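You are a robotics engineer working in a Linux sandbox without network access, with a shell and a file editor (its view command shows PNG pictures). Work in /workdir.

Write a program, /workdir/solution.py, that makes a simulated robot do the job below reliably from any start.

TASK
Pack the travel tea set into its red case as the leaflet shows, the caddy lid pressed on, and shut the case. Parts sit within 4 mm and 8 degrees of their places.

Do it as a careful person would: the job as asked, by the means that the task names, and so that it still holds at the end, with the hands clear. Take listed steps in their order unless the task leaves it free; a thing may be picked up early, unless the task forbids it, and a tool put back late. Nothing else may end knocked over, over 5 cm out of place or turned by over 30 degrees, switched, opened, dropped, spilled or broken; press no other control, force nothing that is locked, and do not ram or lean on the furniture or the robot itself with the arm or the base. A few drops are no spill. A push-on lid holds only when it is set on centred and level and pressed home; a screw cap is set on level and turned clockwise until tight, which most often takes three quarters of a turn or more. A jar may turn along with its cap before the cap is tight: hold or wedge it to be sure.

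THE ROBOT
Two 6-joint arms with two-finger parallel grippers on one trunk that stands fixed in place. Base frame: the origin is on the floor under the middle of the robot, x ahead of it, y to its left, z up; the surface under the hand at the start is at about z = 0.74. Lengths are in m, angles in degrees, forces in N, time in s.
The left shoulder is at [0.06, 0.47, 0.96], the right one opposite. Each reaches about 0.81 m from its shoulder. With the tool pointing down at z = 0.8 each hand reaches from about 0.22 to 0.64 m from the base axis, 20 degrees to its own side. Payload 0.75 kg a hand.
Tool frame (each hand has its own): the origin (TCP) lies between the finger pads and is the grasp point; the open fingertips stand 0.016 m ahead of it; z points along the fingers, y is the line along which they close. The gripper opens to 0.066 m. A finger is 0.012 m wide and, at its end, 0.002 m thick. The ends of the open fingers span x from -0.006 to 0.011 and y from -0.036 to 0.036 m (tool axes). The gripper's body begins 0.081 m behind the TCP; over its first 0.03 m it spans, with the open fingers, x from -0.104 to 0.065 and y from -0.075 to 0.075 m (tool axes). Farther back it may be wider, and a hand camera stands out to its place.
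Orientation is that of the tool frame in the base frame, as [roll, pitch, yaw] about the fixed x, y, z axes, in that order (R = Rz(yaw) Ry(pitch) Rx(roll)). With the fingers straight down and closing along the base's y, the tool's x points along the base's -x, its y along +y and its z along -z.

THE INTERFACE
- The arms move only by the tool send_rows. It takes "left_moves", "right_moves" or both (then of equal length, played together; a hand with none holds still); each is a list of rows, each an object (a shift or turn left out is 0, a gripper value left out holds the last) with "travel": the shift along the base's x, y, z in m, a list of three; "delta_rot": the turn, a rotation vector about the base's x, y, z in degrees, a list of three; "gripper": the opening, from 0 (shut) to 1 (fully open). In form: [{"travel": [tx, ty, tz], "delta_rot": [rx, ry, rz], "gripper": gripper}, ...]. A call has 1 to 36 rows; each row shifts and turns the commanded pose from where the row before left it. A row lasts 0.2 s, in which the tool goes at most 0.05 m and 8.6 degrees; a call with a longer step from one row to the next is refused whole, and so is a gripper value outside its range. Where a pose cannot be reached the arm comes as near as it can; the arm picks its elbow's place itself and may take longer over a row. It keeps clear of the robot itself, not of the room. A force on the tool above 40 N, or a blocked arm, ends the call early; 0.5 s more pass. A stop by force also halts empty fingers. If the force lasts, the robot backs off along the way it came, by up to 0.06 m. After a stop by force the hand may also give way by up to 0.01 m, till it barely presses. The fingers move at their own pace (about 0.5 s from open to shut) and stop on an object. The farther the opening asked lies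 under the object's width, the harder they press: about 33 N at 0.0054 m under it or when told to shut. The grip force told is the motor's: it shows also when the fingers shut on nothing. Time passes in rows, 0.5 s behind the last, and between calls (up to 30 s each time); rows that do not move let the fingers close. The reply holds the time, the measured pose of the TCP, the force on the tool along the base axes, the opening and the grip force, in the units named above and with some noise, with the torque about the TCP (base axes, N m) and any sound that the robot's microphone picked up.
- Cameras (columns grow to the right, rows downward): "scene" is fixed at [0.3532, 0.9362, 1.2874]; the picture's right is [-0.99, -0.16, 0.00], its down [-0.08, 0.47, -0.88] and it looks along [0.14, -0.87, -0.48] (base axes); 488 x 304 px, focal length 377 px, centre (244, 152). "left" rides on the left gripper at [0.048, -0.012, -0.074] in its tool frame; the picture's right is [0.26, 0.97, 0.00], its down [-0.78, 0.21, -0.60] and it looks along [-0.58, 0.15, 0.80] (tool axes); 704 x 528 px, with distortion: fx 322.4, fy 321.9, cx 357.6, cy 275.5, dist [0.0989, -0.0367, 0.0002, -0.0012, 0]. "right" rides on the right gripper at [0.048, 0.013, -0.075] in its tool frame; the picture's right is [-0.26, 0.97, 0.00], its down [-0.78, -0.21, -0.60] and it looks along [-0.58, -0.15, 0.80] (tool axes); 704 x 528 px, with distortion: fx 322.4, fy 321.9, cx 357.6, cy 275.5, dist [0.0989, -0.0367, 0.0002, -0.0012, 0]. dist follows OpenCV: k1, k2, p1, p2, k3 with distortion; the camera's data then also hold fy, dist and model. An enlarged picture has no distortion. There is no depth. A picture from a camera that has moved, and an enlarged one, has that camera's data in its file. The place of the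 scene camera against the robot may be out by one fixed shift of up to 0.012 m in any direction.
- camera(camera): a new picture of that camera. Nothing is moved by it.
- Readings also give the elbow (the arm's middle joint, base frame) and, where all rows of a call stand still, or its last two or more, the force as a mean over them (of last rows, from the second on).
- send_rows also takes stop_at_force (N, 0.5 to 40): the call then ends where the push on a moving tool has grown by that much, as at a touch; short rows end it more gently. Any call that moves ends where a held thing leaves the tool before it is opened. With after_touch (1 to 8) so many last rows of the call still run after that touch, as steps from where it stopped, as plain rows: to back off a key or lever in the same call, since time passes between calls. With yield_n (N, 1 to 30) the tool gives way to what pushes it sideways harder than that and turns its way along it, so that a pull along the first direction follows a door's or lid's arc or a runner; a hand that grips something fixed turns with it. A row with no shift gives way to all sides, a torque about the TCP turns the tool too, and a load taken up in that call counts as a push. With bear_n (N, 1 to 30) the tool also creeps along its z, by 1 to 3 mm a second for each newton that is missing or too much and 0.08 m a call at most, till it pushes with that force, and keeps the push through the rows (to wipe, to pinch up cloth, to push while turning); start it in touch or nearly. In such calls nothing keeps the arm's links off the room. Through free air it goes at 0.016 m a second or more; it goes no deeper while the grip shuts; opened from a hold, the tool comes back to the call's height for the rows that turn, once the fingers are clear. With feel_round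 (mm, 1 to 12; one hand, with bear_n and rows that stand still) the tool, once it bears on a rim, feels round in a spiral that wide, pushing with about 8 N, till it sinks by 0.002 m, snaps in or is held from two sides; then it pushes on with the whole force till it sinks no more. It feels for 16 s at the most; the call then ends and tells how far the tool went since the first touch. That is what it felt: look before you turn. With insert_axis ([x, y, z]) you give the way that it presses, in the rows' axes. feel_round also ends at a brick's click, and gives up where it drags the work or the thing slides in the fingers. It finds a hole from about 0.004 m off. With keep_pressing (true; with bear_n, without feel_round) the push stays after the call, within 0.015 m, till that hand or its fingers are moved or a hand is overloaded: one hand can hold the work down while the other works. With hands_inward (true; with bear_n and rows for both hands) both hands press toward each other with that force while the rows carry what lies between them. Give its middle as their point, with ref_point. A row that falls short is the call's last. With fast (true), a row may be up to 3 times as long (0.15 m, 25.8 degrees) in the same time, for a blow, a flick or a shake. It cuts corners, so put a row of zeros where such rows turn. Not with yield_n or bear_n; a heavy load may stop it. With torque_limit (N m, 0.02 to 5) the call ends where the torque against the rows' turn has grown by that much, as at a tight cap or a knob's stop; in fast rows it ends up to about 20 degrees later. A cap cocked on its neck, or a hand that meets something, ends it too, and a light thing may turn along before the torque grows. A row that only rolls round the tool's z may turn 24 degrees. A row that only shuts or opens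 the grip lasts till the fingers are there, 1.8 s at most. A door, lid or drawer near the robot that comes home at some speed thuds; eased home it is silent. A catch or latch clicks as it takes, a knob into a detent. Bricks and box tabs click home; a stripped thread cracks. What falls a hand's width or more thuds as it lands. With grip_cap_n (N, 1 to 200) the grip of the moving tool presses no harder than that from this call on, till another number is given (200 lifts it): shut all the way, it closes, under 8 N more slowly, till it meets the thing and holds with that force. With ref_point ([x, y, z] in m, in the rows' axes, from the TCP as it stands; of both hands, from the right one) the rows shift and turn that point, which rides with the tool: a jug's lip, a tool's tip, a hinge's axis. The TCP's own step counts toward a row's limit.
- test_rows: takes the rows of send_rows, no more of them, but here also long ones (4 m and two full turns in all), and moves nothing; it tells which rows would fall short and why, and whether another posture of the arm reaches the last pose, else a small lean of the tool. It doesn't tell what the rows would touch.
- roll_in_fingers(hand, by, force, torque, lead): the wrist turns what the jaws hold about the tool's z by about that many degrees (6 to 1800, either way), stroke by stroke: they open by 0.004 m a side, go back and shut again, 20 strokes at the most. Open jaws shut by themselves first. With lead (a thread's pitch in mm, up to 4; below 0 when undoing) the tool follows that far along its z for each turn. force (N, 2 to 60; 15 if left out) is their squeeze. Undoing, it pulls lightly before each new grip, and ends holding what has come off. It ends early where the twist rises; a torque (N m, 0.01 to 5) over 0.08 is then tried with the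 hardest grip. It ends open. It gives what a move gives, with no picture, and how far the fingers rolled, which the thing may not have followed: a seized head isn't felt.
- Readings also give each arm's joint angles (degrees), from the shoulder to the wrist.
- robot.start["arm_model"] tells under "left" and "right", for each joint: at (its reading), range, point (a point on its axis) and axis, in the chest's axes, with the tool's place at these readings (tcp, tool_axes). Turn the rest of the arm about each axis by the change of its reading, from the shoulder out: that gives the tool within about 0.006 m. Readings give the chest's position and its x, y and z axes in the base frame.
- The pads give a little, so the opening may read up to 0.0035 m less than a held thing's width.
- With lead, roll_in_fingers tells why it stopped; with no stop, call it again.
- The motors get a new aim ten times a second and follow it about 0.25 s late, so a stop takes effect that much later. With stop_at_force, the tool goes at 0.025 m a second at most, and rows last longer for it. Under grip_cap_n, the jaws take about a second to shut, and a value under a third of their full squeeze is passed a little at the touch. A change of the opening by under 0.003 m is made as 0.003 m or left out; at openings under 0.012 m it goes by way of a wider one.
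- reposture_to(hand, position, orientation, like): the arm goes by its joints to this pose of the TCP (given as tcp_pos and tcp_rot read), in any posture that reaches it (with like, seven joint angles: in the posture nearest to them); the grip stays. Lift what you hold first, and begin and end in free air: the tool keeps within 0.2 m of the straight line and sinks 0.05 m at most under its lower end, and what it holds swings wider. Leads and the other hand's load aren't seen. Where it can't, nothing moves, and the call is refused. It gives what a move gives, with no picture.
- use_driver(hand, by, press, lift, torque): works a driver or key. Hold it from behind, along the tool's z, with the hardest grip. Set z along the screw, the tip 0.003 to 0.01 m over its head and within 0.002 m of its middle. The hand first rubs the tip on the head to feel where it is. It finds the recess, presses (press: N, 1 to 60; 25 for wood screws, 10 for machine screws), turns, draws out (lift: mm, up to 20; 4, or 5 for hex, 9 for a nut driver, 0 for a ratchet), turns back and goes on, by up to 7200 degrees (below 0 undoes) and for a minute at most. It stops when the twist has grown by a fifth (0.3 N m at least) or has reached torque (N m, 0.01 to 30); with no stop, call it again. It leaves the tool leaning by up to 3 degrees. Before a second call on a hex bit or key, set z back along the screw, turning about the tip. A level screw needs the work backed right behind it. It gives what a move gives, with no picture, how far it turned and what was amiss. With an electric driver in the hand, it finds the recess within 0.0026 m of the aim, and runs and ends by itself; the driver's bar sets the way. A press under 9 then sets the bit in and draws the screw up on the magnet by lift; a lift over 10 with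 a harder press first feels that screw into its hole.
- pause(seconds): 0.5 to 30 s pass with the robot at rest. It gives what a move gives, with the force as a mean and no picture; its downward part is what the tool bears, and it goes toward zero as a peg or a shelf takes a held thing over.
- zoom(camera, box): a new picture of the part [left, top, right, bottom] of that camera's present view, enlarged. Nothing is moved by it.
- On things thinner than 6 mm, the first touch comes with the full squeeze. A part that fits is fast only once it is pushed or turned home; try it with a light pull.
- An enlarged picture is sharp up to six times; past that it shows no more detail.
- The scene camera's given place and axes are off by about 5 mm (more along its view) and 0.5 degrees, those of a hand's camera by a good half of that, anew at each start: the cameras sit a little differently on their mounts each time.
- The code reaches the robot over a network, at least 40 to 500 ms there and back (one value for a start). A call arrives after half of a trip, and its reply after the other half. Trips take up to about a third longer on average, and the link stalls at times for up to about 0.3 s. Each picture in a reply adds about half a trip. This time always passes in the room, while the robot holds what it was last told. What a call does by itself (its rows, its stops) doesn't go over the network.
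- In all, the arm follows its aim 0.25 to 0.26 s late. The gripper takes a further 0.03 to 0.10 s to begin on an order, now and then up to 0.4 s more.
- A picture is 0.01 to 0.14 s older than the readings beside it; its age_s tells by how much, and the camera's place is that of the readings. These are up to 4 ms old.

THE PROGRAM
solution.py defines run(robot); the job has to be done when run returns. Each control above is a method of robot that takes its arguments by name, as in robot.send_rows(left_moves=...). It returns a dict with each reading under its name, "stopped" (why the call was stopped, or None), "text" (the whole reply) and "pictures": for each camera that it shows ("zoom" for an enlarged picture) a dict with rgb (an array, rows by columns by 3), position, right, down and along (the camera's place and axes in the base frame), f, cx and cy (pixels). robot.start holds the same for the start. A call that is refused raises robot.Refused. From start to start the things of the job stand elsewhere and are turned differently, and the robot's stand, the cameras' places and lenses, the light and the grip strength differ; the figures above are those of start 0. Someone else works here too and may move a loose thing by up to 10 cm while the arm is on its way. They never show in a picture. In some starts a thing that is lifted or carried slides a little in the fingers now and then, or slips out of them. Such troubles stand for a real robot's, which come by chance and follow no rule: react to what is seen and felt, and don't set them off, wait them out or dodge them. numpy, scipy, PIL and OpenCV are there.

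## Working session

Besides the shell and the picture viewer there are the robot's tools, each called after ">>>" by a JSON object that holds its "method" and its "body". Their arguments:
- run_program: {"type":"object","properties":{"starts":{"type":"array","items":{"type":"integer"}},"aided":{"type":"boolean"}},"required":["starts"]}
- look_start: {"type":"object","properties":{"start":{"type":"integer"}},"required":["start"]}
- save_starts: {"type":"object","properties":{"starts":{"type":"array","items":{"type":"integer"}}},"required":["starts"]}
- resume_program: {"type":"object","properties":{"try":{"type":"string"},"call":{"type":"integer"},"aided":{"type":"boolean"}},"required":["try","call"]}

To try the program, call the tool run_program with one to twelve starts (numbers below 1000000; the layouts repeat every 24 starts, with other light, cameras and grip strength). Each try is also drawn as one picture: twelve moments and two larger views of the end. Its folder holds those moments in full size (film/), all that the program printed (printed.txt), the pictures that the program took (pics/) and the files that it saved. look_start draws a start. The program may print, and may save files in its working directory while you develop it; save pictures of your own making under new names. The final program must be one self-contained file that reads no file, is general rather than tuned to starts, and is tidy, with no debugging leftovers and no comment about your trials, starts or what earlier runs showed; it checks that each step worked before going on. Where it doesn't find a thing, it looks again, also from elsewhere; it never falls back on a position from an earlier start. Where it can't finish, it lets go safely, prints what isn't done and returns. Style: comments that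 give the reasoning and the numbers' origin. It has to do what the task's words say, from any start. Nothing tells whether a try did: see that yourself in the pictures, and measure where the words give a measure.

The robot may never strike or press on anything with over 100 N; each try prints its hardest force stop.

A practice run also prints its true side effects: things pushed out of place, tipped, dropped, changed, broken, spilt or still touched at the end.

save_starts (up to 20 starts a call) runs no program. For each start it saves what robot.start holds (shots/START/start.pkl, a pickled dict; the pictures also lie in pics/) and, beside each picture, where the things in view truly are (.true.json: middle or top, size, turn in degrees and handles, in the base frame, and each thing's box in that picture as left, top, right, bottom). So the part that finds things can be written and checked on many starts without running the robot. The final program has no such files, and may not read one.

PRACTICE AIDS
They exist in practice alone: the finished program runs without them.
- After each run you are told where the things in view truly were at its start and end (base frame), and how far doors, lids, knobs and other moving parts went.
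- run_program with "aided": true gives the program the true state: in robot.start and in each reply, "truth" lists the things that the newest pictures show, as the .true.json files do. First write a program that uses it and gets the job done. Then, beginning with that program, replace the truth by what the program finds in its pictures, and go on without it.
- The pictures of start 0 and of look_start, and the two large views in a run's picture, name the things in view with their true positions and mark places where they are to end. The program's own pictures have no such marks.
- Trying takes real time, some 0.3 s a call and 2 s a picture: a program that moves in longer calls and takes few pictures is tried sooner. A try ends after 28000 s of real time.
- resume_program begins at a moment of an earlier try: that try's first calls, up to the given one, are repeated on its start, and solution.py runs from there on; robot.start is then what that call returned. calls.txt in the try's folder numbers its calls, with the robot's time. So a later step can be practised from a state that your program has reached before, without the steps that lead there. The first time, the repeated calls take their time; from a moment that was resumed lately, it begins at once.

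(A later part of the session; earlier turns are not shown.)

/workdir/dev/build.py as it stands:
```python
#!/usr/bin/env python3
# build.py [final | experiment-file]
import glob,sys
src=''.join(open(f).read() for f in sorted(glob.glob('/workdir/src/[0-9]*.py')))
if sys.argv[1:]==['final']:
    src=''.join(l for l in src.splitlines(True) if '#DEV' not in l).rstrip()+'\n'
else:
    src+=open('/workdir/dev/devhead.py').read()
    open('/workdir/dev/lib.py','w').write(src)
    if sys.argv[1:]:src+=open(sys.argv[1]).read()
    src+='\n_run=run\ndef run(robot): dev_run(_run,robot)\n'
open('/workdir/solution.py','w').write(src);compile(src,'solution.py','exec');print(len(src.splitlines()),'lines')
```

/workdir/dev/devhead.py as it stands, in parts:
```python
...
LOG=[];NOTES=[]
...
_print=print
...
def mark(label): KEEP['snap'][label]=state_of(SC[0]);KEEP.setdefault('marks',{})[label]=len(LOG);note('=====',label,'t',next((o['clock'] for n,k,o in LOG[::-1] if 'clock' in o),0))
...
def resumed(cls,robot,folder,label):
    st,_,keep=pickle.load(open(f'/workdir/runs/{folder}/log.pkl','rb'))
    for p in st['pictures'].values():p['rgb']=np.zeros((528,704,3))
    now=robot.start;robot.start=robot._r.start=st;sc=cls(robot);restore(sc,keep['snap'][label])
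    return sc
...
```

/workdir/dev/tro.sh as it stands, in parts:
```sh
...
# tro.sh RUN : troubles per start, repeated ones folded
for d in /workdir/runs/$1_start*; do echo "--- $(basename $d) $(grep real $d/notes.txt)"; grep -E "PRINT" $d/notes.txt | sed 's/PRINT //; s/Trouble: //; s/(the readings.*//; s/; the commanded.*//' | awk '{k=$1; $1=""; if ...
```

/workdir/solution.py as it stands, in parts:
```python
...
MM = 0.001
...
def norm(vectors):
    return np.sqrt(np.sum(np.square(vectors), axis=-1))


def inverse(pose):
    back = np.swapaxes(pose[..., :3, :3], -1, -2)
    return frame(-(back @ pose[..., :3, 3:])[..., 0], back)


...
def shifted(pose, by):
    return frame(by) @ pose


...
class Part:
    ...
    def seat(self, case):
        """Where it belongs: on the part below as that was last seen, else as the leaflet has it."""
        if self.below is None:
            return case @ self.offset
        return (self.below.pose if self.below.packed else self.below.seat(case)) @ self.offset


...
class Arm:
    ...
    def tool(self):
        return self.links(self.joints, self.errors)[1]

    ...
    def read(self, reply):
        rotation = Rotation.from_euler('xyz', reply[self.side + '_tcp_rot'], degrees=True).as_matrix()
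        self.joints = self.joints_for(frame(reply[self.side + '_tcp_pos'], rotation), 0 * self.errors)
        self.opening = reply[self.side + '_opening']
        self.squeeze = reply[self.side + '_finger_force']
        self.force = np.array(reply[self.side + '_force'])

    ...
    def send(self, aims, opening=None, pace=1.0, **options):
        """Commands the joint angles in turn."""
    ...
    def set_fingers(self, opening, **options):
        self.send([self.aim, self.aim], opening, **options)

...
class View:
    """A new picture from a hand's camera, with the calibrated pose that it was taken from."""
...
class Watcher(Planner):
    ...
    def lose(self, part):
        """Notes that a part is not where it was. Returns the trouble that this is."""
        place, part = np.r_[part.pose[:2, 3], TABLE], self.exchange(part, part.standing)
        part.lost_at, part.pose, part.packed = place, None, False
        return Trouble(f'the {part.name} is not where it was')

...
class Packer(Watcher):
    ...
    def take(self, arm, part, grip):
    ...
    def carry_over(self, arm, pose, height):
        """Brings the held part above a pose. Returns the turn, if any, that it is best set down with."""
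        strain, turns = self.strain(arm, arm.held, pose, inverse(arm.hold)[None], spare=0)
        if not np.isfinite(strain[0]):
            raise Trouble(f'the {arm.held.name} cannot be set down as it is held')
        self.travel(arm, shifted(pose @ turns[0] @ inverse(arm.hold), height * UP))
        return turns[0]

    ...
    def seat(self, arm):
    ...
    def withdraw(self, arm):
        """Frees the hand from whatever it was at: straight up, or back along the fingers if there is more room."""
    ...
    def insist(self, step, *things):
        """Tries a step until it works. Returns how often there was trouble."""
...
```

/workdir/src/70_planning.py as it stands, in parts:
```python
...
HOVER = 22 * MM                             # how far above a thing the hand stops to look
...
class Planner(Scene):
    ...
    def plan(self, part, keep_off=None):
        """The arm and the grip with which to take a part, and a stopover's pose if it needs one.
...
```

```bash
cd /workdir && cat src/50_finding.py && sed -n 330,420p src/60_scene.py
```

```text
def foam_colour(view, case):
    """The logarithms of the foam's colour in a view that shows it."""
    places = grid(span(FOAM_HALF[0], 0.01), span(FOAM_HALF[1], 0.01), (0,))
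    return np.median(view.colours(carry(case, places[foam_pattern(places[:, :2]) > 0])), 0)


# ---------------------------------------------------------------- finding the other things

STANDING = [0.01, 0.01, 1 * MM, 0.1 * DEG, 0.1 * DEG, 5 * DEG]     # the spread of a thing on a known level


def search_leaflet(views):
    """The pose in which the leaflet covers the most paper in all views, or None."""
    chart = Chart((0.4, -1.0), (1.25, 1.0), 6 * MM)
    rows = []
    for share in np.linspace(0.02, 0.98, 5):
        row = line(LEAFLET * (-1, share, share), LEAFLET * (1, share, share), chart.cell)
        paper = 0
        for view in views:
            colours, seen = chart.draw(view, TABLE + row[0, 0, 2])
            colours -= view.arm.white
            # Paper is bluer than foam and wood by 0.15 or more, and twice as bright as the walls.
            white = np.minimum((colours[..., 2] - colours[..., 0] - 0.06) / 0.04, (colours[..., 2] + 0.35) / 0.1)
            paper += seen * np.tanh(cv2.morphologyEx(white, cv2.MORPH_CLOSE, np.ones((9, 9))))     # over the print
        rows.append((row, paper))
    yaws = np.arange(-180, 0, 2) * DEG
    scores = np.array([sum(correlate(paper, chart.kernel(moved(row, upright((0, 0, 0), yaw)))) for row, paper in rows)
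                       for yaw in yaws])
    corners = LEAFLET * [(-1, 0, 0), (1, 0, 0), (1, 1, 1), (-1, 1, 1)]
    outline = np.concatenate([line(corners[k], corners[k - 1], 0.01) for k in range(4)])
    fit = max((Fit(views, outline, upright((*chart.places[i, j], TABLE), yaws[scores[:, i, j].argmax()]),
                   STANDING, (20, 20, 14, 8, 5), signed=True) for i, j in chart.peaks(scores.max(0), 4)),
              key=lambda fit: fit.hits)
    note('leaflet', scores.max() / 5, fit.hits, fit.share, fit.pose[:3, 3] / MM, yaw_of(fit.pose) / DEG)  #DEV
    return fit.pose if fit.hits > 60 and fit.share > 0.35 else None


def search_table(views):
    """The table's top as a solid: the rectangle that takes in the most wood and the least else."""
    chart = Chart((0.05, -0.9), (1.2, 0.72), 4 * MM)
    wood = np.zeros(chart.places.shape[:2], np.float32)
    for view in views:
        colours, seen = chart.draw(view, TABLE)
        warmth = colours[..., 0] - colours[..., 2]
        central = (seen > 0) & np.all(np.abs(chart.places - (0.55, 0)) < (0.2, 0.55), -1)
        if central.sum() > 1000:            # red over blue is 0.25 lower on walls and floor
            wood += seen * np.tanh((warmth - np.median(warmth[central]) + 0.125) / 0.04)

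    def best_run(values):
        sums = np.r_[0, np.cumsum(values - 1e-3)]
        end = np.argmax(sums - np.minimum.accumulate(sums))
        return slice(np.argmin(sums[:end + 1]), end)

    tops = []
    for yaw in span(10, 0.5) * DEG:
        turned = sample(wood, ((chart.places @ turn('z', -yaw)[:2, :2] - chart.places[0, 0]) / chart.cell)[..., ::-1])
        xs = slice(len(wood) // 3, len(wood) * 2 // 3)
        for _ in range(2):
            ys = best_run(turned[xs].sum(0))
            xs = best_run(turned[:, ys].sum(1))
        low, high = chart.places[xs.start, ys.start], chart.places[xs.stop - 1, ys.stop - 1]
        tops.append((turned[xs, ys].sum(), Solid.between(upright((0, 0, TABLE), yaw), (*low, -1), (*high, 1))))
    return max(tops, key=lambda top: top[0])[1]


def walls_round(table):
    """Walls stand 2 cm off the table's edges; all but the robot's side are taken to have one."""
    x, y = table.half[:2] + 15 * MM
    return [Solid.between(table.pose, (*low, -1), (*high, 1))
            for low, high in (((x, -2), (2, 2)), ((-2, y), (2, 2)), ((-2, -2), (2, -y)))]


def off_colour(views, part, pose, points=None):
    """How far the hue seen at that pose is from the part's: all over it, or at some of its points."""
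    if points is None:
        widest = part.shape[part.shape[:, 0].argmax()]
        points = grid(span(0.7, 0.14), span(0.7, 0.14), (0.5, 0.7, 0.9)) * widest[[0, -2, -1]]
    colours = np.concatenate([view.colours(carry(pose, points)) - view.arm.white for view in views])
    if len(colours) == 0:
        return 1.0
    return norm(np.median(colours[:, ::2] - colours[:, 1:2], 0) - HUES[part.kind])


def search_parts(views, parts, chart, floor):
    """Poses in which such parts may stand on that floor, as (score, part, pose)."""
    edges_at = functools.cache(lambda z: chart.edges(views, floor + z))
    finds = []
    for part in parts:
        if part.is_bar:
            top, yaws = part.outline[part.outline[:, 0, 2] > part.height - MM], np.arange(0, 180, 3) * DEG
            scores = np.array([chart.match(edges_at(part.height), moved(top, upright((0, 0, 0), yaw))) for yaw in yaws])
        else:
            yaws = [0.0]
            scores = np.average([[chart.match(edges_at(z), circle(radius, 0, count=128))] for radius, z in part.rims],
                                0, [radius for radius, _ in part.rims])
        for i, j in chart.peaks(scores.max(0), 14):
            pose = upright((*chart.places[i, j], floor), yaws[scores[:, i, j].argmax()])
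            # Gloss shifts a hue by up to 0.1; those of different stuffs lie 0.2 or more apart.
            finds.append((scores[:, i, j].max() - 2 * max(off_colour(views, part, pose) - 0.08, 0), part, pose))
    return [find for find in finds if find[0] > 0.2]


def search_toppled(views, part, chart, floor, taken):
    """Fits of a toppled part on that floor, wherever most views show its hue and none of the solids is."""
    votes, count = 0, 0.5
    for view in views:
        colours, seen = chart.draw(view, floor + part.grip_z)
        colours -= view.arm.white
        votes += seen * np.exp(-(norm(colours[..., ::2] - colours[..., 1:2] - HUES[part.kind]) / 0.12) ** 2)
        count += seen
    places = np.dstack([chart.places, np.full(votes.shape, floor + 0.01)])
    free = np.all([solid.distance(places) > 0 for solid in taken], 0)
    scores = cv2.GaussianBlur(free * votes / count, (0, 0), 0.015 / chart.cell)
    moves = small_move(grid(*[span(24, 3) * MM] * 2, (0,), (0,), (0,), np.arange(0, 60, 7.5) * DEG))
    return [locate(views, part.outline, upright((*chart.places[i, j], floor), yaw) @ moves, 3, STANDING)
            for i, j in chart.peaks(scores, 2) if scores[i, j] > 0.2 for yaw in np.arange(0, 360, 60) * DEG]


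def search_lodged(views, part, hole, radius):
    """Fits a round part with the edge of its foot on the floor of a hole, and its side leaning on the rim."""
    ways = grid(np.arange(0, 360, 8) * DEG, np.arange(15, 61, 5) * DEG, np.arange(-9, 1, 3) * MM, span(3, 3) * MM)
    heading, tilt, along, aside = ways.T
    footing = np.c_[radius - HOLE_DEPTH * np.tan(tilt) + along, aside, np.full(len(ways), -HOLE_DEPTH)]
    foot_radius = part.shape[0, 0] - 2 * MM             # the parts taper toward the foot
    poses = hole @ upright((0, 0, 0), heading) @ frame(footing, turn('y', tilt)) @ frame((-foot_radius, 0, 0))
    return locate(views, part.outline[part.outline[:, 0, 2] > HOLE_DEPTH], poses, 3, [2 * MM] * 3 + [3 * DEG] * 3)


def turned_to_spout(views, part, pose):
    """The pose, turned so that the spout's outline lies on edges and has the part's own colour within it."""
    poses = pose @ upright((0, 0, 0), np.arange(360) * DEG)
    within = (part.spout[:, 0] + part.spout[:, 0].mean(0)) / 2
    off = np.array([off_colour(views, part, pose, within) for pose in poses])
    return ranked(views, part.spout, poses[off < off.min() + 0.2], 1.5)[0]


def fit_standing(views, part, guess, afresh=True):
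    """Fits a part that stands upright near the guess; afresh, it may be any way round."""
    outline = part.outline
    nearest = min(norm(view.eye[:3, 3] - guess[:3, 3]) for view in views)
    width = np.clip(1.5 * MM * views[0].lens.focal[0] / nearest, 1, 4)
    shifts = span(6 * MM, 1.5 * MM)
    if part.is_bar:
        across = small_move(grid((0,), shifts, (0,), (0,), (0,), span(6, 1.5) * DEG))
        guess = locate(views, outline, guess @ across, width, STANDING).pose
        # Only the ends tell how far along the bar lies, and which way round.
        along = small_move(grid(span(28 if afresh else 8, 1) * MM, (0,), (0,), (0,), (0,), (0, afresh * np.pi)))
        guess = ranked(views, outline[np.abs(outline[:, 1, 0]) < 0.5], guess @ along, 1.5)[0]
    else:
        guess = locate(views, outline, guess @ frame(grid(shifts, shifts, (0,))), width, STANDING).pose
    if afresh and part.spout is not None:
        guess = turned_to_spout(views, part, guess)
    return Fit(views, part.edges(), guess, STANDING, (3, 2))


def fit_askew(views, part, outline, guess):
    """Fits a part near the guess that may stand proud, slant or, if it is a bar, have rolled."""
    if part.is_bar:
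        pivot, slants = frame(part.height / 2 * UP), (span(40, 10), span(4, 2), span(5, 2.5))
    else:
        pivot, slants = frame(part.rims[0][1] * UP), (span(30, 5), span(30, 5), np.zeros(1))
    moves = small_move(grid(*[span(4, 2) * MM] * 3, *[slant * DEG for slant in slants]))
    return locate(views, outline, guess @ pivot @ moves @ inverse(pivot), 2, [2 * MM] * 3 + [3 * DEG] * 3)
                arm.follow(frame((*arm.tool[:2, 3], SKY + 0.05), DOWN))
        for _ in range(3):
            sightings = []
            for arm in self.arms:
                self.sight_case(arm, sightings)
            if self.adjust(sightings) < 2:  # else the case may have been moved between them
                return
            for arm in self.arms:
                arm.errors = 0 * arm.errors
        raise Trouble('the views of the case do not agree')

    def sight_case(self, arm, sightings):
        """Adds to the sightings those of one arm, each as its joint angles and the case's pose in its camera."""
        view, fit = self.find_case(arm)
        self.case = upright((*fit.pose[:2, 3], FOAM_TOP), yaw_of(fit.pose))
        sightings.append((arm, view.joints, inverse(view.eye) @ fit.pose))
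        self.adjust(sightings)
        whites = [foam_colour(view, fit.pose)]
        # Of tall things only the leaflet is left, which stands behind the parts.
        self.fixtures = [LOW_THINGS, Solid.between(np.eye(4), (0.62, -0.9, TABLE), (1.1, 0.9, SKY - 0.03))]
        for _ in range(4):
            for view in self.tour(arm, self.telling_views(arm, sightings, min(11 - len(whites), 7))):
                fit = Fit([view], FOAM_OUTLINE, self.case, ANY_POSE, (10, 8, 5, 3, 3), signed=True)
                if fit.share < 0.8:
                    fit = search_case(view)[0]
                if fit.hits > 150 and fit.share > 0.7:
                    sightings.append((arm, view.joints, inverse(view.eye) @ fit.pose))
                    self.adjust(sightings)
                    whites.append(foam_colour(view, fit.pose))
        arm.white = np.median(whites, 0)
        if len(whites) < 6:
            raise Trouble(f'the {arm.side} hand cannot see the case well enough')

    def find_case(self, arm):
        """Looks from one place after another until the foam shows. Returns the view and the fit."""
        targets = grid(np.arange(0.35, 0.7, 0.05), span(0.25, 0.05), (FOAM_TOP,))
        for attempt in range(12):
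            view = View(arm)
            fit = search_case(view)[0]
            # Turned end for end, the outline still finds the border, but no more than a third of its edges.
            if fit.hits > 170 and fit.share > 0.5:
                return view, fit
            if self.case is not None and attempt < 4:
                wanted = carry(self.case, FOAM_OUTLINE[::4, 0])
            else:
                wanted = targets[norm(targets - targets[self.random.integers(len(targets))]) < 0.25]
            tools = self.viewpoints(arm, wanted, (0.3, 0.55), 1500)
            if len(tools):
                self.travel(arm, tools[np.argmax(self.sight_of(arm, tools, wanted).sum(1))])
        raise Trouble('the case is nowhere to be seen')

    def telling_views(self, arm, sightings, count):
        """Tool poses with a good view of the foam, picked to tell the most about the arm's errors."""
        if count <= 0:
            return []
        edges = carry(self.case, FOAM_OUTLINE[::4, 0])
        tools = self.viewpoints(arm, (edges + 2 * self.case[:3, 3]) / 3, (0.17, 0.48), 4000)
        sight = self.sight_of(arm, tools, edges)
        tools = tools[np.argsort(-np.minimum(sight, 0.7).mean(1))[:max(len(tools) // 3, 20)]]
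        known = [joints for who, joints, _ in sightings if who is arm]
        joints = np.r_[known, arm.joints_for(tools)]
        seen_as = inverse(arm.eye_at(joints, arm.errors)) @ self.case
        slopes = np.stack([as_six(inverse(self.case) @ arm.eye_at(joints, arm.errors + 0.01 * change) @ seen_as)
                           for change in np.diag(ERROR_SPREAD)], 1) / (0.01 * SIGHTING_NOISE)
        gains = slopes @ np.swapaxes(slopes, 1, 2)
        information = np.eye(len(ERROR_SPREAD)) + gains[:len(known)].sum(0)
        chosen = []
        for _ in range(min(count, len(tools))):
            chosen.append(int(np.argmax(np.linalg.slogdet(information + gains[len(known):])[1])))
            information = information + gains[len(known) + chosen[-1]]
        return tools[sorted(set(chosen))]

    def adjust(self, sightings):
        """Finds the arms' errors and the case's pose that best explain all sightings of the foam.

        Returns what stays unexplained, as a multiple of a sighting's noise.
        """
        size = len(ERROR_SPREAD)

        def misfit(values):
            case = upright((*values[-3:-1], FOAM_TOP), values[-1])
            gaps = []
            for arm, errors in zip(self.arms, values[:-3].reshape(2, size)):
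                gaps.append(errors / ERROR_SPREAD)
                own = [sighting[1:] for sighting in sightings if sighting[0] is arm]
                if own:
                    joints, seen_as = map(np.array, zip(*own))
                    gaps.append(np.ravel(as_six(inverse(case) @ arm.eye_at(joints, errors) @ seen_as)
                                         / SIGHTING_NOISE))
                    # The fingertips are known to lie within some millimetres of their reading.
                    true, read = (arm.links(joints[0], share * errors)[1][:3, 3] for share in (1, 0))
```

```bash
cd /workdir && python3 dev/build.py && sed -n 296,329p src/60_scene.py && cat src/40_vision.py | head -230
```

```text
2683 lines
                    return
        raise Trouble('not found: ' + ', '.join(missing or ['leaflet']))

    def identify(self, views, chart, floors=(TABLE,)):
        """Gives each part whose place isn't known the likeliest find that nothing else takes up."""
        def is_free(pose):
            taken = case_solids(self.case)[:int(pose[2, 3] < TABLE + 9 * MM)] + [
                solid for part in self.parts if part.pose is not None for solid in part.solids()]
            return all(solid.distance(pose[:3, 3] + 0.01 * UP) > 7 * MM for solid in taken)

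        kinds = {part.kind: part for part in self.parts if part.pose is None}
        guesses = [guess for floor in floors for guess in search_parts(views, kinds.values(), chart, floor)
                   if is_free(guess[2])]
        finds = []
        for score, part, pose in sorted(guesses, key=lambda guess: -guess[0]):
            fit = fit_standing(views, part, pose)
            if len(floors) > 1 and len(finds) < 5 and fit.share < 0.6:
                askew = fit_askew(views[:3], part, part.edges(), fit.pose)
                fit = askew if askew.share > max(1.3 * fit.share, 0.5) else fit
            if fit.share > 0.4:             # the wood's grain alone bears out about a third of any outline
                finds.append((score * fit.share, part.kind, fit.pose))
            note('find', part.kind, score, fit.share, fit.pose[:3, 3] / MM, tilt_of(fit.pose) / DEG)  #DEV
        for score, kind, pose in sorted(finds, key=lambda find: -find[0]):
            wanted = [part for part in self.parts if part.kind == kind and part.pose is None]
            if wanted and score > 0.1 and is_free(pose):
                wanted[0].seen_at(pose)
                note('taken', kind, score)  #DEV

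    # -- calibration

    def calibrate(self):
        """Finds the case, and from views of it each arm's errors."""
        for arm in self.arms:
            if arm.tool[2, 3] < SKY + 0.04:

# ---------------------------------------------------------------- pictures

class Lens:
    def __init__(self, picture):
        self.focal = np.array([picture['f'], picture.get('fy', picture['f'])])
        self.centre = np.array([picture['cx'], picture['cy']]) - 0.5     # from pixel edges to indices
        self.distortion = np.array(picture.get('dist', np.zeros(5)), float)
        self.shape = picture['rgb'].shape[:2]

    def pixels(self, points):
        """Where points in the camera's frame appear."""
        depth = np.maximum(points[..., 2], 2 * MM)
        x, y = points[..., 0] / depth, points[..., 1] / depth
        k1, k2, p1, p2, k3 = self.distortion
        r2 = np.minimum(x * x + y * y, 2.2)     # the formula only holds up to the picture's corners
        gain = 1 + r2 * (k1 + r2 * (k2 + r2 * k3))
        near_x, near_y = np.clip(x, -1.5, 1.5), np.clip(y, -1.5, 1.5)
        return np.stack([x * gain + 2 * p1 * near_x * near_y + p2 * (r2 + 2 * near_x ** 2),
                         y * gain + 2 * p2 * near_x * near_y + p1 * (r2 + 2 * near_y ** 2)],
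                        -1) * self.focal + self.centre

    def free_of(self, bodies):
        """A mask of the pixels that none of these convex bodies (their corners) covers."""
        mask = np.ones(self.shape, np.uint8)
        for corners in bodies:
            ahead, behind = corners[corners[:, 2] >= 5 * MM], corners[corners[:, 2] < 5 * MM]
            if len(ahead) == 0:
                continue
            # What lies behind the camera is cut off.
            share = (ahead[:, None, 2:] - 5 * MM) / (ahead[:, None, 2:] - behind[:, 2:])
            cuts = (ahead[:, None] + share * (behind - ahead[:, None])).reshape(-1, 3)
            hull = cv2.convexHull(np.round(self.pixels(np.r_[ahead, cuts])).astype(np.int32))
            cv2.fillConvexPoly(mask, hull, 0)
        return cv2.erode(mask, np.ones((7, 7), np.uint8), borderValue=0)


def camera_pose(picture):
    axes = np.c_[picture['right'], picture['down'], picture['along']]
    return frame(picture['position'], Rotation.from_matrix(axes).as_matrix())


def sample(image, pixels):
    """The image's values at the pixels; zero outside it."""
    flat = pixels.reshape(-1, 2).astype(np.float32)
    padded = np.resize(flat, (-(-len(flat) // 1000), 1000, 2))      # remap takes a map of limited sides
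    values = cv2.remap(image, padded, None, cv2.INTER_LINEAR)
    return values.reshape(-1, *image.shape[2:])[:len(flat)].reshape(pixels.shape[:-1] + image.shape[2:])


def strength(change, signed):
    """How strong an edge is; signed, only one that gets brighter counts."""
    return change[..., 1] if signed else norm(change) / np.sqrt(3)


def finger_bodies(arm):
    """The two fingers' corners in the frame of the hand's camera."""
    to_eye = inverse(arm.eye) @ arm.tool
    return [carry(to_eye, finger_corners(arm.opening, side, levels))
            for side in (-1, 1) for levels in ((-0.5, 56), (56, 66, 74))]


class View:
    """A new picture from a hand's camera, with the calibrated pose that it was taken from."""

    def __init__(self, arm):
        picture = arm.robot.camera(camera=arm.side)['pictures'][arm.side]
        # The arm creeps on after a move, so its pose is taken from the picture's own data.
        arm.joints = arm.joints_for(camera_pose(picture) @ inverse(arm.mount), 0 * arm.errors)
        self.arm, self.lens, self.joints = arm, arm.lens, arm.joints
        self.eye, self.tool = arm.eye, arm.tool
        self.fingers = finger_bodies(arm)
        self.free = self.lens.free_of(self.fingers)
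        if arm.held:
            arm.held.pose = self.tool @ arm.hold
        # Edges are judged by ratios, which are the same in light and in shade. The 12 grey
        # levels keep the grain of dark places down.
        self.image = cv2.GaussianBlur(np.asarray(picture['rgb'], np.float32), (0, 0), 0.9) + 12

    def pixels(self, points):
        return self.lens.pixels((points - self.eye[:3, 3]) @ self.eye[:3, :3])

    def mask(self, solids):
        """From now on, leaves out what these solids and the fingers cover."""
        to_eye = inverse(self.eye)
        self.free = self.lens.free_of(self.fingers + [carry(to_eye, solid.corners()) for solid in solids])
        return self

    def colours(self, points):
        """The logarithms of the colours at those of the points that can be seen."""
        pixels = self.pixels(points)
        return np.log(sample(self.image, pixels)[sample(self.free, pixels) > 0])

    def trace(self, outline, pose):
        """An outline's pixels, the unit normals there, and which of its samples can be seen."""
        back = np.swapaxes(pose[..., :3, :3], -1, -2)
        points = carry(pose, outline[:, 0])
        pixels = self.pixels(points)
        along = self.pixels(points + 1e-4 * outline[:, 1] @ back) - pixels
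        normals = along[..., ::-1] * [-1, 1] / (norm(along)[..., None] + 1e-12)
        faces = np.sum((self.eye[:3, 3] - points) * (outline[:, 2] @ back), -1) > 0
        return pixels, normals, faces & (sample(self.free, pixels) > 0)

    def change(self, pixels, normals, width):
        """By what share each colour changes across each pixel.

        The pixels come in rows, each of which is held against its mean brightness.
        """
        after, before = (sample(self.image, pixels + side * width * normals) for side in (1, -1))
        return 2 * (after - before) / (np.mean(after + before, -2, keepdims=True) + 1)

    def edges_near(self, outline, pose, reach, signed):
        """Looks across the outline, up to reach pixels, for the strongest edge at each sample."""
        pixels, normals, seen = self.trace(outline, pose)
        offsets = span(reach + 0.5, 0.5)
        # Five probes side by side, over 3 mm of the edge, even out the grain.
        abreast = self.pixels(carry(pose, outline[:, 0] + span(1.4, 0.7)[:, None, None] * MM * outline[:, 1]))
        probes = abreast[:, :, None] + offsets[:, None] * normals[:, None]
        steps = strength(self.change(probes, normals[:, None], 1.0).mean(0), signed) * sample(self.free, probes[2])
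        best = np.argmax(steps * (1 - 0.4 * (offsets / offsets[-1]) ** 2), 1)
        inner = np.clip(best, 1, len(offsets) - 2)
        before, peak, after = (steps[np.arange(len(best)), inner + k] for k in (-1, 0, 1))
        offset = offsets[inner] + 0.25 * np.clip((before - after) / (before - 2 * peak + after - 1e-9), -2, 2)
        found = seen & (best == inner) & (peak > 0.035)     # above the grain
        return pixels + offset[:, None] * normals, normals, found, seen


class Fit:
    """An outline laid on the edges in some views: its pose, and how many samples bear it out.

    spread tells how far the pose may be from the guess, along and about the guess's own axes.
    """

    def __init__(self, views, outline, guess, spread, reaches=(4, 3, 2), signed=False):
        six, spread = np.zeros(6), np.array(spread, float)
        for reach in reaches:
            edges = [view.edges_near(outline, guess @ small_move(six), reach, signed) for view in views]
            for _ in range(3):              # Gauss-Newton steps in which stray edges count for little
                poses = guess @ small_move(six + np.r_[np.zeros((1, 6)), 1e-5 * np.eye(6)])
                gaps = np.concatenate([
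                    np.sum((view.pixels(carry(poses, outline[found, 0])) - at[found]) * normals[found], -1)
                    for view, (at, normals, found, _) in zip(views, edges)], 1)
                slopes = (gaps[1:] - gaps[0]) / 1e-5
                weighted = slopes / (1 + (gaps[0] / (0.25 * reach)) ** 2)
                # Doubt is the pose's covariance if each sample were a pixel off.
                self.doubt = np.linalg.inv(weighted @ slopes.T + np.diag(spread ** -2))
                six -= self.doubt @ (weighted @ gaps[0] + six / spread ** 2)
        self.pose = guess @ small_move(six)
        self.seen = sum(int(edge[3].sum()) for edge in edges)
        # An edge bears the outline out if it lies within a pixel of it, or 0.4 mm from close by.
        nearest = min(norm(view.eye[:3, 3] - self.pose[:3, 3]) for view in views)
        self.hits = int(np.sum(np.abs(gaps[0]) < max(0.9, 0.4 * MM * views[0].lens.focal[0] / nearest)))
        self.share = self.hits / max(self.seen, 1)


def ranked(views, outline, poses, width):
    """Many poses, first those in which the outline lies on the most edges, give or take width pixels."""
    total, count = np.zeros(len(poses)), np.zeros(len(poses))
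    for view in views:
        for first in range(0, len(poses), 1500):
            some = slice(first, first + 1500)
            pixels, normals, seen = view.trace(outline, poses[some])
            steps = strength(view.change(pixels[..., None, :], normals[..., None, :], width), False)[..., 0]
            total[some] += np.sum(seen * steps / (steps + 0.15), 1)
            count[some] += seen.sum(1)
    return poses[np.argsort(-total / (count + 0.3 * len(outline)))]


def locate(views, outline, poses, width, spread):
    """The best fit from any of the likeliest poses; a single start may take a rim's one side for the other."""
    fits, guesses = [], ranked(views, outline[::2], poses, width)[:200]
    while len(guesses) and len(fits) < 3 + 9 // len(views) and not (fits and fits[-1].share > 0.8):
        fits.append(Fit(views, outline, guesses[0], spread, (width + 1.5, 2.5, 2)))
        points = carry(guesses, outline[::8, 0])
        guesses = guesses[norm(points - points[0]).max(1) > 1.6 * MM]       # closer ones would end the same
    return max(fits, key=lambda fit: fit.hits)


class Chart:
    """A level patch of the room, onto which pictures are drawn as seen from straight above."""

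    def __init__(self, low, high, cell):
        self.cell = cell
        xs, ys = (np.arange(low[k], high[k], cell) for k in (0, 1))
        self.places = grid(xs, ys).reshape(len(xs), len(ys), 2)

    def draw(self, view, z):
        """The logarithms of the view's colours at height z, and where they could be seen."""
        pixels = view.pixels(np.dstack([self.places, np.full(self.places.shape[:2], z)])).astype(np.float32)
        return (np.log(cv2.remap(view.image, pixels, None, cv2.INTER_LINEAR, borderMode=cv2.BORDER_REPLICATE)),
                cv2.remap(view.free, pixels, None, cv2.INTER_NEAREST).astype(np.float32))

    def edges(self, views, z):
        """The views' edges at height z, added up: cosine and sine of twice their bearing, and the weight.

        Only edges that truly lie at that height fall on the same cells in all views.
        """
        total = np.zeros((3, *self.places.shape[:2]), np.float32)
        for view in views:
            colours, seen = self.draw(view, z)
            dy, dx = (cv2.Sobel(colours, -1, *order, scale=1 / 8) for order in ((1, 0), (0, 1)))
            xx, yy, xy = (cv2.transform(product, np.ones((1, 3)) / 3) for product in (dx * dx, dy * dy, dx * dy))
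            height = view.eye[2, 3] - z
            far = np.hypot(norm(self.places - view.eye[:2, 3]), height)
            weight = seen * np.minimum(1, 0.25 * height / far ** 2) ** 2    # less where pixels are coarse
            total += weight * np.array([xx - yy, 2 * xy, xx + yy + 0.002]) / (xx + yy + 0.002)
        return total

    def kernel(self, outline, values=1):
        """A level outline as a kernel for correlate, which then gives a mean over its samples."""
        half = int(np.abs(outline[:, 0, :2]).max() / self.cell) + 2
        kernel = np.zeros((2 * half + 1, 2 * half + 1))
        np.add.at(kernel, tuple((np.round(outline[:, 0, :2] / self.cell).astype(int) + half).T), values)
        return kernel / len(outline)

    def match(self, edges, outline):
        """For a level outline laid on each cell: how well the edges follow it, from -1 to 1."""
        bearing = 2 * np.arctan2(outline[:, 1, 0], -outline[:, 1, 1])
        cos, sin, weight = (correlate(layer, self.kernel(outline, values))
                            for layer, values in zip(edges, (np.cos(bearing), np.sin(bearing), 1)))
        return (cos + sin) / (weight + 0.25)

    def peaks(self, score, count):
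        """The cells of the highest peaks."""
        tops = np.where(score == cv2.dilate(score, np.ones((15, 15))), score, -1)
        return list(zip(*np.unravel_index(np.argsort(-tops, None)[:count], score.shape)))


def correlate(layer, kernel):
    return cv2.filter2D(layer.astype(np.float32), -1, kernel.astype(np.float32), borderType=cv2.BORDER_CONSTANT)
```

>>> {"method": "run_program", "body": {"starts": [130], "aided": true}}

```text
start 130: the program ran to its end; ended at 1315 s after 833 calls; force stops 0; side effects: none; picture: runs/053_start130/film.png
truly, at the start (base frame, m): tea case middle [0.46, -0.11, 0.756], turned -90.0 degrees; clay teapot middle [0.334, -0.614, 0.769], turned 100.0 degrees; infuser basket middle [0.476, 0.128, 0.762], turned -157.0 degrees; teapot lid middle [0.342, -0.36, 0.752], turned 107.0 degrees; porcelain jug middle [0.359, 0.3, 0.774], turned 6.0 degrees; brass strainer middle [0.674, -0.421, 0.752], turned -5.0 degrees; small tea caddy middle [0.383, 0.114, 0.77], turned -179.0 degrees; caddy stopper middle [0.42, 0.21, 0.75], turned 178.0 degrees; small tea cup middle [0.62, 0.103, 0.758], turned -116.0 degrees; small tea cup middle [0.492, 0.304, 0.758], turned -101.0 degrees; small tea cup middle [0.471, -0.346, 0.758], turned -72.0 degrees; small tea cup middle [0.361, -0.497, 0.758], turned -67.0 degrees; bamboo tongs middle [0.635, 0.297, 0.748], turned 117.0 degrees; bamboo scoop middle [0.449, -0.522, 0.748], turned -50.0 degrees; caddy lid middle [0.562, -0.463, 0.756], turned 53.0 degrees; tea case lid middle [0.653, -0.11, 0.874], turned to 102.0 degrees (shut 0.0, open 102.0)
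truly, at the end (base frame, m): tea case middle [0.455, -0.11, 0.756], turned -89.0 degrees; clay teapot middle [0.505, -0.012, 0.783], turned -88.0 degrees; infuser basket middle [0.512, -0.011, 0.798], turned -132.0 degrees; teapot lid middle [0.511, -0.012, 0.826], turned 66.0 degrees; porcelain jug middle [0.509, -0.103, 0.787], turned -89.0 degrees; brass strainer middle [0.514, -0.103, 0.818], turned 33.0 degrees; small tea caddy middle [0.516, -0.193, 0.784], turned -165.0 degrees; small tea cup middle [0.39, -0.075, 0.772], turned -146.0 degrees; small tea cup middle [0.39, -0.003, 0.772], turned -133.0 degrees; small tea cup middle [0.391, -0.147, 0.772], turned -43.0 degrees; bamboo tongs middle [0.451, -0.052, 0.771], turned -89.0 degrees; bamboo scoop middle [0.455, -0.201, 0.771], turned 91.0 degrees; caddy lid middle [0.516, -0.193, 0.818], turned 82.0 degrees; tea case lid middle [0.453, -0.11, 0.829], turned to -0.0 degrees (shut 0.0, open 102.0)
truly, parts that move: tea case lid turns from 0 (shut) to 102 (open) degrees: 102 at the start, -0 to 102 on the way, -0 at the end
The tea set is packed and the case is shut.
```

```bash
cd /workdir && cp keep/solution_b.py solution.py; grep -H "left the tool" runs/*/printed.txt runs/*/notes.txt 2>/dev/null | grep -v PRINT | cut -c1-130 | sed 's/; the commanded.*//' | head -60; grep "=====" runs/053_start130/notes.txt; ls runs/053_start130/pics | wc -l; df -h /workdir | tail -1
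```

```text
runs/022_start3/printed.txt:Trouble: the right arm: stopped in row 1 (right hand): the held thing left the tool
runs/041_start102/printed.txt:Trouble: the left arm: stopped in row 8 (left hand): the held thing left the tool
runs/041_start102/printed.txt:Trouble: the right arm: stopped in row 10 (right hand): the held thing left the tool
runs/042_start113/printed.txt:Trouble: the left arm: stopped in row 4 (left hand): the held thing left the tool
runs/042_start115/printed.txt:A view is left out: the right arm: stopped in row 7 (right hand): the held thing left the tool; the 
runs/042_start121/printed.txt:Trouble: the right arm: stopped in row 6 (right hand): the held thing left the tool
runs/047_start130/printed.txt:Trouble: the right arm: stopped in row 29 (right hand): the held thing left the tool
runs/022_start3/notes.txt:[205] STOPPED stopped in row 1 (right hand): the held thing left the tool
runs/025_start16/notes.txt:[311] STOPPED stopped in row 24 (right hand): the held thing left the tool
runs/025_start17/notes.txt:[219] STOPPED stopped in row 4 (left hand): the held thing left the tool
runs/026_start37/notes.txt:[508] STOPPED stopped in row 6 (right hand): the held thing left the tool
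runs/030_start35/notes.txt:[119] STOPPED stopped in row 6 (left hand): the held thing left the tool
runs/030_start35/notes.txt:[414] STOPPED stopped in row 6 (left hand): the held thing left the tool
runs/030_start36/notes.txt:[222] STOPPED stopped in row 5 (right hand): the held thing left the tool
runs/030_start41/notes.txt:[214] STOPPED stopped in row 3 (left hand): the held thing left the tool
runs/031_start42/notes.txt:[292] STOPPED stopped in row 6 (left hand): the held thing left the tool
runs/033_start52/notes.txt:[389] STOPPED stopped in row 1 (right hand): the held thing left the tool
runs/033_start53/notes.txt:[275] STOPPED stopped in row 5 (right hand): the held thing left the tool
runs/033_start54/notes.txt:[455] STOPPED stopped in row 6 (left hand): the held thing left the tool
runs/033_start56/notes.txt:[448] STOPPED stopped in row 5 (right hand): the held thing left the tool
runs/033_start57/notes.txt:[91] STOPPED stopped in row 18 (left hand): the held thing left the tool
runs/033_start57/notes.txt:[268] STOPPED stopped in row 5 (right hand): the held thing left the tool
runs/035_start54/notes.txt:[747] STOPPED stopped in row 7 (right hand): the held thing left the tool
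runs/037_start65/notes.txt:[129] STOPPED stopped in row 12 (left hand): the held thing left the tool
runs/037_start65/notes.txt:[772] STOPPED stopped in row 9 (right hand): the held thing left the tool
runs/037_start71/notes.txt:[344] STOPPED stopped in row 6 (left hand): the held thing left the tool
runs/037_start71/notes.txt:[368] STOPPED stopped in row 5 (left hand): the held thing left the tool
[75] ===== place_case t 152.00 
[75] ===== pack tongs t 152.00 
[156] ===== pack scoop t 307.20 
[206] ===== pack teapot t 381.70 
[254] ===== pack basket t 467.30 
[301] ===== pack teapot lid t 529.00 
[337] ===== pack jug t 586.70 
[411] ===== pack strainer t 702.40 
[449] ===== pack caddy t 756.60 
[486] ===== pack stopper t 808.40 
[573] ===== pack caddy lid t 934.80 
[639] ===== pack cup 1 t 1018.60 
[676] ===== pack cup 2 t 1071.20 
[715] ===== pack cup 3 t 1123.20 
[750] ===== pack cup 4 t 1173.30 
[784] ===== inspect t 1221.80 
[790] ===== shut t 1232.50 
278
/dev/vda        252G  2.4G   79G   3% /
```

```bash
cd /workdir && for f in x13 x14 x15; do echo "## $f"; cat dev/$f.py; done; cat dev/snap.py dev/replay.py; grep -n "HOVER =" src/*.py
```

```text
## x13
def topple(sc,part):
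    grips,awk=grips_for(part);tilt=np.arctan2(-grips[:,2,0],-grips[:,2,2]);tw=part.toppled
    costs=sc.grips_at(part,part.pose,np.abs(tilt)>39*DEG)
    if not np.isfinite(costs.min()):return False
    a,k=np.unravel_index(costs.argmin(),costs.shape);arm=sc.arms[a]
    tg=grips_for(tw)[0];tt=np.arctan2(*-(inverse(tw.rest)@tg)[:,2,:3:2].T);g=tg[np.abs(tt-tilt[k]).argmin()]
    rng=np.random.default_rng(len(LOG))
    for n in range(3000):
        pose=upright((*(part.pose[:2,3]+rng.uniform(-1,1,2)*(.08+n/1e4)),TABLE),rng.uniform(-np.pi,np.pi));p=pose[:3,3]+.02*UP
        if min(s.distance(p) for s in sc.solids([part]))<.05 or sc.table.distance(p)>-.08:continue
        with sc.supposing(gone=[part]):
            if sc.strain(arm,tw,pose,g[None])[0][0]<2:break
    else:return False
    sc.take(arm,part,sc.strain(arm,part,part.pose,grips[k:k+1])[1][0]@grips[k])
    arm.held=sc.exchange(part,tw);arm.hold=inverse(g);tw.pose=arm.tool@arm.hold
    try:sc.set_aside(arm,pose);sc.lose(tw)
    except Trouble as t:note('XX topple trouble',str(t))
    return True
def run(robot):
    sc=Packer(robot);sc.calibrate();sc.survey()
    for k in np.random.default_rng(int(sc.case[0,3]*1e4)).permutation([2,3,5,7,9,10]):
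        part=sc.parts[k].standing;mark('topple '+part.name)
        try:
            if not topple(sc,part):note('XX skipped',part.name);continue
        except Trouble as t:note('XX could not topple',str(t))
        note('XX lying',part.name,*[str((t['centre'],t.get('tilt'))) for t in truth_of(part.kind) if t.get('tilt')]);mark('right '+part.name)
        sc.unsure=True
        try:sc.insist(sc.listen_afresh)
        except Trouble as t:note('XX FAILED',part.name);break
        note('XX done',part.name,part.pose[:3,3],*[str((t['centre'],t.get('tilt'))) for t in truth_of(part.kind) if norm(t['centre']-part.pose[:3,3])<.06])
    sc.clear_hands()
## x14
_pack=Packer.pack;STATE={}
def pack(sc,part):
    if not STATE:
        for k,a in((2,14),(5,-12)):STATE[k]=sc.parts[k].offset;sc.parts[k].offset=STATE[k]@upright((0,0,0),a*DEG)
    _pack(sc,part)
    if part.name=='strainer':
        for k in STATE:sc.parts[k].offset=STATE[k]
Packer.pack=pack
## x15

_adj=Scene.adjust;_N=[]
def _adjust(s,g):
    r=_adj(s,g)
    if len(g)==22:
        _N.append(1)
        if len(_N)==2:return 5
    return r
Scene.adjust=_adjust
Packer.do_job=lambda s:s.calibrate()
from replay import *
import sys,warnings;warnings.simplefilter('ignore')
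P=lib._print
def load(run,label):
    R=Replay(run);sc=R.scene;sc.__class__=Packer;restore(sc,R.keep['snap'][label]);sc.R=R;return sc
def draw(sc,path=(),pts=()):
    im=np.full((330,560,3),255,np.uint8);px=lambda p:np.int32(np.c_[(0.65-p[:,1])*400,(0.95-p[:,0])*400])
    def poly(s,c):cv2.polylines(im,[cv2.convexHull(px(s.corners()))],True,c,1)
    for c in path:
        for s in case_solids(c)[0:6:5]:poly(s,(200,220,255))
    for s in sc.solids()+[sc.table]:poly(s,(0,0,0))
    for p in sc.parts:
        if p.pose is not None:cv2.putText(im,p.name[:2]+p.name[-2:],tuple(px(p.pose[None,:3,3])[0]-(10,0)),0,.33,(0,0,200))
    for q in pts:cv2.circle(im,tuple(px(q[None])[0]),1,(0,160,0))
    return im
# offline replay of a run's pictures as View objects
import glob,pickle,cv2,numpy as np,re
import lib
from lib import *
class Fake:
    Refused=Exception
    def __init__(s,start): s.start=start;s.rgb=None
    def camera(s,camera): return {'pictures':{camera:dict(s.pic,rgb=s.rgb)}}
class Replay:
    def __init__(s,folder):
        s.folder=folder=folder if '/' in folder else '/workdir/runs/'+folder
        s.start,s.log,s.keep=pickle.load(open(folder+'/log.pkl','rb'))
        for c,p in s.start['pictures'].items(): p['rgb']=cv2.imread(f'{folder}/pics/000_{c}.png')[...,::-1].copy() if glob.glob(f'{folder}/pics/000_{c}.png') else np.zeros((528,704,3),np.uint8)
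        s.robot=Fake(s.start);s.scene=Scene(s.robot)
        s.arm={a.side:a for a in s.scene.arms}
        files=sorted((f for f in glob.glob(folder+'/pics/*.png') if '/000_' not in f),key=lambda f:int(re.findall(r'/(\d+)_\w+\.png',f)[0]))
        calls=[i for i,(n,k,o) in enumerate(s.log) if n in('camera','zoom')]
        s.file=dict(zip(calls[::-1],files[::-1]));s.calls=calls
        if s.keep and 'errors' in s.keep:
            for a,e in zip(s.scene.arms,s.keep['errors']):a.errors=np.r_[e,np.zeros(len(a.errors)-len(e))]
            s.scene.case=s.keep['case']
    def reading(s,i):
        for j in range(i,-1,-1):
            if 'left_tcp_pos' in s.log[j][2]:return s.log[j][2]
        return s.start
    def view(s,i):
        arm=s.arm[s.log[i][1]['camera']];arm.read(s.reading(i))
        s.robot.rgb=cv2.imread(s.file[i])[...,::-1].copy()
        s.robot.pic=s.log[i][2]['pictures'][arm.side]
        v=View(arm);v.rgb=s.robot.rgb;v.call=i;v.opening=arm.opening;return v
    def truth(s,lo=0,hi=None):
        out=[]
        for n,k,o in s.log[lo:hi]:
            for t in o.get('truth',[]):
                if not any(u['name']==t['name'] and np.allclose(u['centre'],t['centre'],atol=.004) for u in out):out.append(t)
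        return out
def bright(v,g=.6): return (255*(v.rgb[...,::-1]/255)**g).astype(np.uint8).copy()
NAMES={'tongs':'bamboo tongs','scoop':'bamboo scoop','teapot':'clay teapot','basket':'infuser basket','teapot lid':'teapot lid','jug':'porcelain jug','strainer':'brass strainer','caddy':'small tea caddy','stopper':'caddy stopper','caddy lid':'caddy lid','cup':'small tea cup'}
KIND={v:k for k,v in NAMES.items()}
def true_poses(T):
    return [(KIND[t['name']],upright((*t['centre'][:2],t['foot_top_z'][0]),t['yaw']*DEG)@frame((0,{'clay teapot':.007,'porcelain jug':.005}.get(t['name'],0),0))) for t in T if t['name'] in KIND]
src/70_planning.py:5:HOVER = 22 * MM                             # how far above a thing the hand stops to look
```

```bash
cd /workdir && md5sum solution.py && cat > dev/x17.tpl <<'EOF'
def drop(sc,part,off):
    arm,grip,stopover=sc.plan(part)
    sc.take(arm,part,grip)
    sc.carry_over(arm,shifted(part.seat(sc.case),np.r_[off,0]*MM),part.depth+HOVER)
    part.pose=arm.tool@arm.hold
    arm.set_fingers(arm.opening+8*MM);arm.send([arm.aim]*5)
    arm.held=None;sc.lose(part);sc.unsure=True
def said(part):
    for n,k,o in LOG[::-1]:
        for t in o.get('truth',[]):
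            if t['name'].endswith(part.kind) and (part.kind!='cup' or norm(np.array(t['centre'][:2])-part.seat(SC[0].case)[:2,3])<.06):
                return np.round((inverse(part.seat(SC[0].case))@np.r_[t['centre'],1])[:3]/MM-(0,0,part.height/2/MM)).tolist(),t.get('tilt',0)
def run(robot):
    sc=resumed(Packer,robot,'@RUN','pack @PART')
    r=robot.pause(seconds=0.5)
    for a in sc.arms: a.read(r)
    trials=@TRIALS
    k0=[p.name for p in sc.parts].index('@PART')
    for k in range(k0,len(sc.parts)):
        part=sc.parts[k].standing
        if not any(n in trials for n in [p.name for p in sc.parts[k:]]):break
        for off in trials.get(part.name,[]):
            part.packed=part.is_home=False;part.failed=[]
            mark(f'drop {part.name} {off}')
            try:drop(sc,part,off)
            except Trouble as t:
                _print('no drop',part.name,str(t)[:60]);sc.unsure=True;sc.insist(sc.pack,part);continue
            mark(f'dropped {part.name} {off}');n=len(LOG)
            sc.withdraw(sc.busy);View(sc.busy);lay=said(part)
            try:t=sc.insist(sc.pack,part)
            except Trouble:
                _print('FAILED',part.name,off,lay,n);return
            _print('ok',part.name,off,lay,'troubles',t,said(part),n)
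        if not part.packed:sc.insist(sc.pack,part)
EOF
cat > dev/mk17.sh <<'EOF'
#!/bin/bash
# mk17.sh RUN PART TRIALS
cd /workdir; sed "s/@RUN/$1/; s/@PART/$2/g; s/@TRIALS/$3/" dev/x17.tpl > dev/x17.py; python3 dev/build.py dev/x17.py
EOF
chmod +x dev/mk17.sh; dev/mk17.sh 053_start130 "teapot lid" "{'teapot lid':[(2,0),(0,-5),(-3,-9),(0,-16),(-10,-22)]}"; sed -n 299,304p runs/053_start130/calls.txt; grep -n "def plan(" -A45 src/70_planning.py | cut -d- -f2-
```

```text
198fad98ca1cd28947b40180ea403da9  solution.py
2717 lines
299 527.1 s send_rows
300 529.0 s send_rows
301 529.3 s camera
302 534.3 s send_rows
303 534.6 s camera
304 536.9 s send_rows
176:    def plan(self, part, keep_off=None):
        """The arm and the grip with which to take a part, and a stopover's pose if it needs one.

        With keep_off, the part is only to be set aside, out of the way of these solids.
        """
        grips, awkward = grips_for(part)
        taking = self.grips_at(part, part.pose)
        for arm, grip in part.failed:       # so that the same slant isn't tried over and over
            taking[self.arms.index(arm)] += 0.6 * (norm(grips[:, 2, :3] - grip[2, :3]) < 8 * DEG)
        onward = np.array([awkward, awkward]) if keep_off else self.seating(part)
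        direct = taking + onward - awkward + (np.inf if keep_off else 0)
        plans = [(costs.min(), arm, costs.argmin(), None) for arm, costs in zip(self.arms, direct)]
        for arm, costs in zip(self.arms, taking):
            if costs.min() + 2 < direct.min():          # a second grip counts as 2
                some = np.argsort(costs)[:min(np.isfinite(costs).sum(), 40 if part.period else 12)]
                with self.supposing(more=keep_off or ()):
                    cost, k, pose = self.stopover(part, arm, settled(part, grips[some]), costs[some], onward)
                plans.append((cost + 2, arm, some[k], pose))
        cost, arm, k, stopover = min(plans, key=lambda plan: plan[0])
        if not np.isfinite(cost):
            raise Trouble(f'neither hand can move the {part.name} from where it is')
        self.noted = dict(cost=cost, direct=direct.min(), grip=Rotation.from_matrix(grips[k][:3, :3] @ DOWN).as_euler('ZYX', degrees=True) * [1, -1, 1], via=None if stopover is None else stopover[:2, 3])  #DEV
        return arm, self.strain(arm, part, part.pose, grips[k:k + 1])[1][0] @ grips[k], stopover

    def alone(self, part):
        """For planning: the scene with no other part on the table."""
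        return self.supposing(gone=[other for other in self.loose_parts() if other is not part])

    def plan_clearing(self, part, keep_off=None):
        """For a part that others hinder: the one to set aside first, and the plan for that."""
        with self.alone(part):
            arm, grip, stopover = self.plan(part, keep_off)
        spots = [carry(part.pose @ grip, -0.04 * UP[None])[0]] + ([] if stopover is None else [stopover[:3, 3]])
        needed = [Solid(frame(spot), (0.12, 0.12, 0.12), True) for spot in spots]
        tight = spots[-1 if np.isfinite(self.grips_at(part, part.pose).min()) else 0]
        for other in sorted(self.loose_parts(), key=lambda other: norm(other.pose[:2, 3] - tight[:2]))[:4]:
            if other is not part:
                with contextlib.suppress(Trouble):
                    return other, *self.plan(other, needed + (keep_off or []))
        raise Trouble(f'no room can be made for moving the {part.name}')

    def plan_push(self, places, without):
        """The arm and the tool pose with which shut fingers bear on one of the places, and their point that does."""
        number, heading, tilt = grid(range(len(places)), np.arange(0, 360, 15) * DEG, np.arange(0, 50, 5) * DEG).T
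        tips = PAD + np.outer(tilt > 0, (5 * MM, 0, 0))         # tilted, the fingertips touch with their lower end
        tools = frame(places[number.astype(int)], tool_rotation(heading, tilt)) @ frame(-tips)
```

>>> {"method": "resume_program", "body": {"try": "053_start130", "call": 301, "aided": true}}

```text
start 130: the program ran to its end; ended at 1089 s after 296 calls; force stops 0; side effects: none; picture: runs/054_start130/film.png
truly, at the start (base frame, m): tea case middle [0.46, -0.11, 0.756], turned -90.0 degrees; clay teapot middle [0.334, -0.614, 0.769], turned 100.0 degrees; infuser basket middle [0.476, 0.128, 0.762], turned -157.0 degrees; teapot lid middle [0.342, -0.36, 0.752], turned 107.0 degrees; porcelain jug middle [0.359, 0.3, 0.774], turned 6.0 degrees; brass strainer middle [0.674, -0.421, 0.752], turned -5.0 degrees; small tea caddy middle [0.383, 0.114, 0.77], turned -179.0 degrees; caddy stopper middle [0.42, 0.21, 0.75], turned 178.0 degrees; small tea cup middle [0.62, 0.103, 0.758], turned -116.0 degrees; small tea cup middle [0.492, 0.304, 0.758], turned -101.0 degrees; small tea cup middle [0.471, -0.346, 0.758], turned -72.0 degrees; small tea cup middle [0.361, -0.497, 0.758], turned -67.0 degrees; bamboo tongs middle [0.635, 0.297, 0.748], turned 117.0 degrees; bamboo scoop middle [0.449, -0.522, 0.748], turned -50.0 degrees; caddy lid middle [0.562, -0.463, 0.756], turned 53.0 degrees; tea case lid middle [0.653, -0.11, 0.874], turned to 102.0 degrees (shut 0.0, open 102.0)
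truly, at the end (base frame, m): tea case middle [0.458, -0.11, 0.756], turned -89.0 degrees; clay teapot middle [0.508, -0.011, 0.783], turned -90.0 degrees; porcelain jug middle [0.359, 0.3, 0.774], turned 6.0 degrees; brass strainer middle [0.674, -0.421, 0.752], turned -5.0 degrees; small tea caddy middle [0.383, 0.114, 0.77], turned -179.0 degrees; small tea cup middle [0.492, 0.304, 0.758], turned -101.0 degrees; small tea cup middle [0.471, -0.346, 0.758], turned -72.0 degrees; small tea cup middle [0.361, -0.497, 0.758], turned -67.0 degrees; bamboo tongs middle [0.453, -0.052, 0.771], turned -89.0 degrees; bamboo scoop middle [0.457, -0.201, 0.771], turned 91.0 degrees; caddy lid middle [0.562, -0.463, 0.756], turned 53.0 degrees; tea case lid middle [0.651, -0.107, 0.874], turned to 102.0 degrees (shut 0.0, open 102.0)
truly, parts that move: tea case lid turns from 0 (shut) to 102 (open) degrees: 102 at the start, 102 to 102 on the way, 102 at the end
ok teapot lid (2, 0) ([0.0, -2.0, 0.0], 0) troubles 0 ([0.0, -1.0, 0.0], 0) 18
ok teapot lid (0, -5) ([2.0, -1.0, 0.0], 0) troubles 0 ([2.0, -1.0, 0.0], 0) 47
ok teapot lid (-3, -9) ([-1.0, -3.0, 6.0], 20) troubles 0 ([3.0, -0.0, 0.0], 0) 76
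FAILED teapot lid (0, -16) ([-7.0, -17.0, 7.0], 0) 148
```

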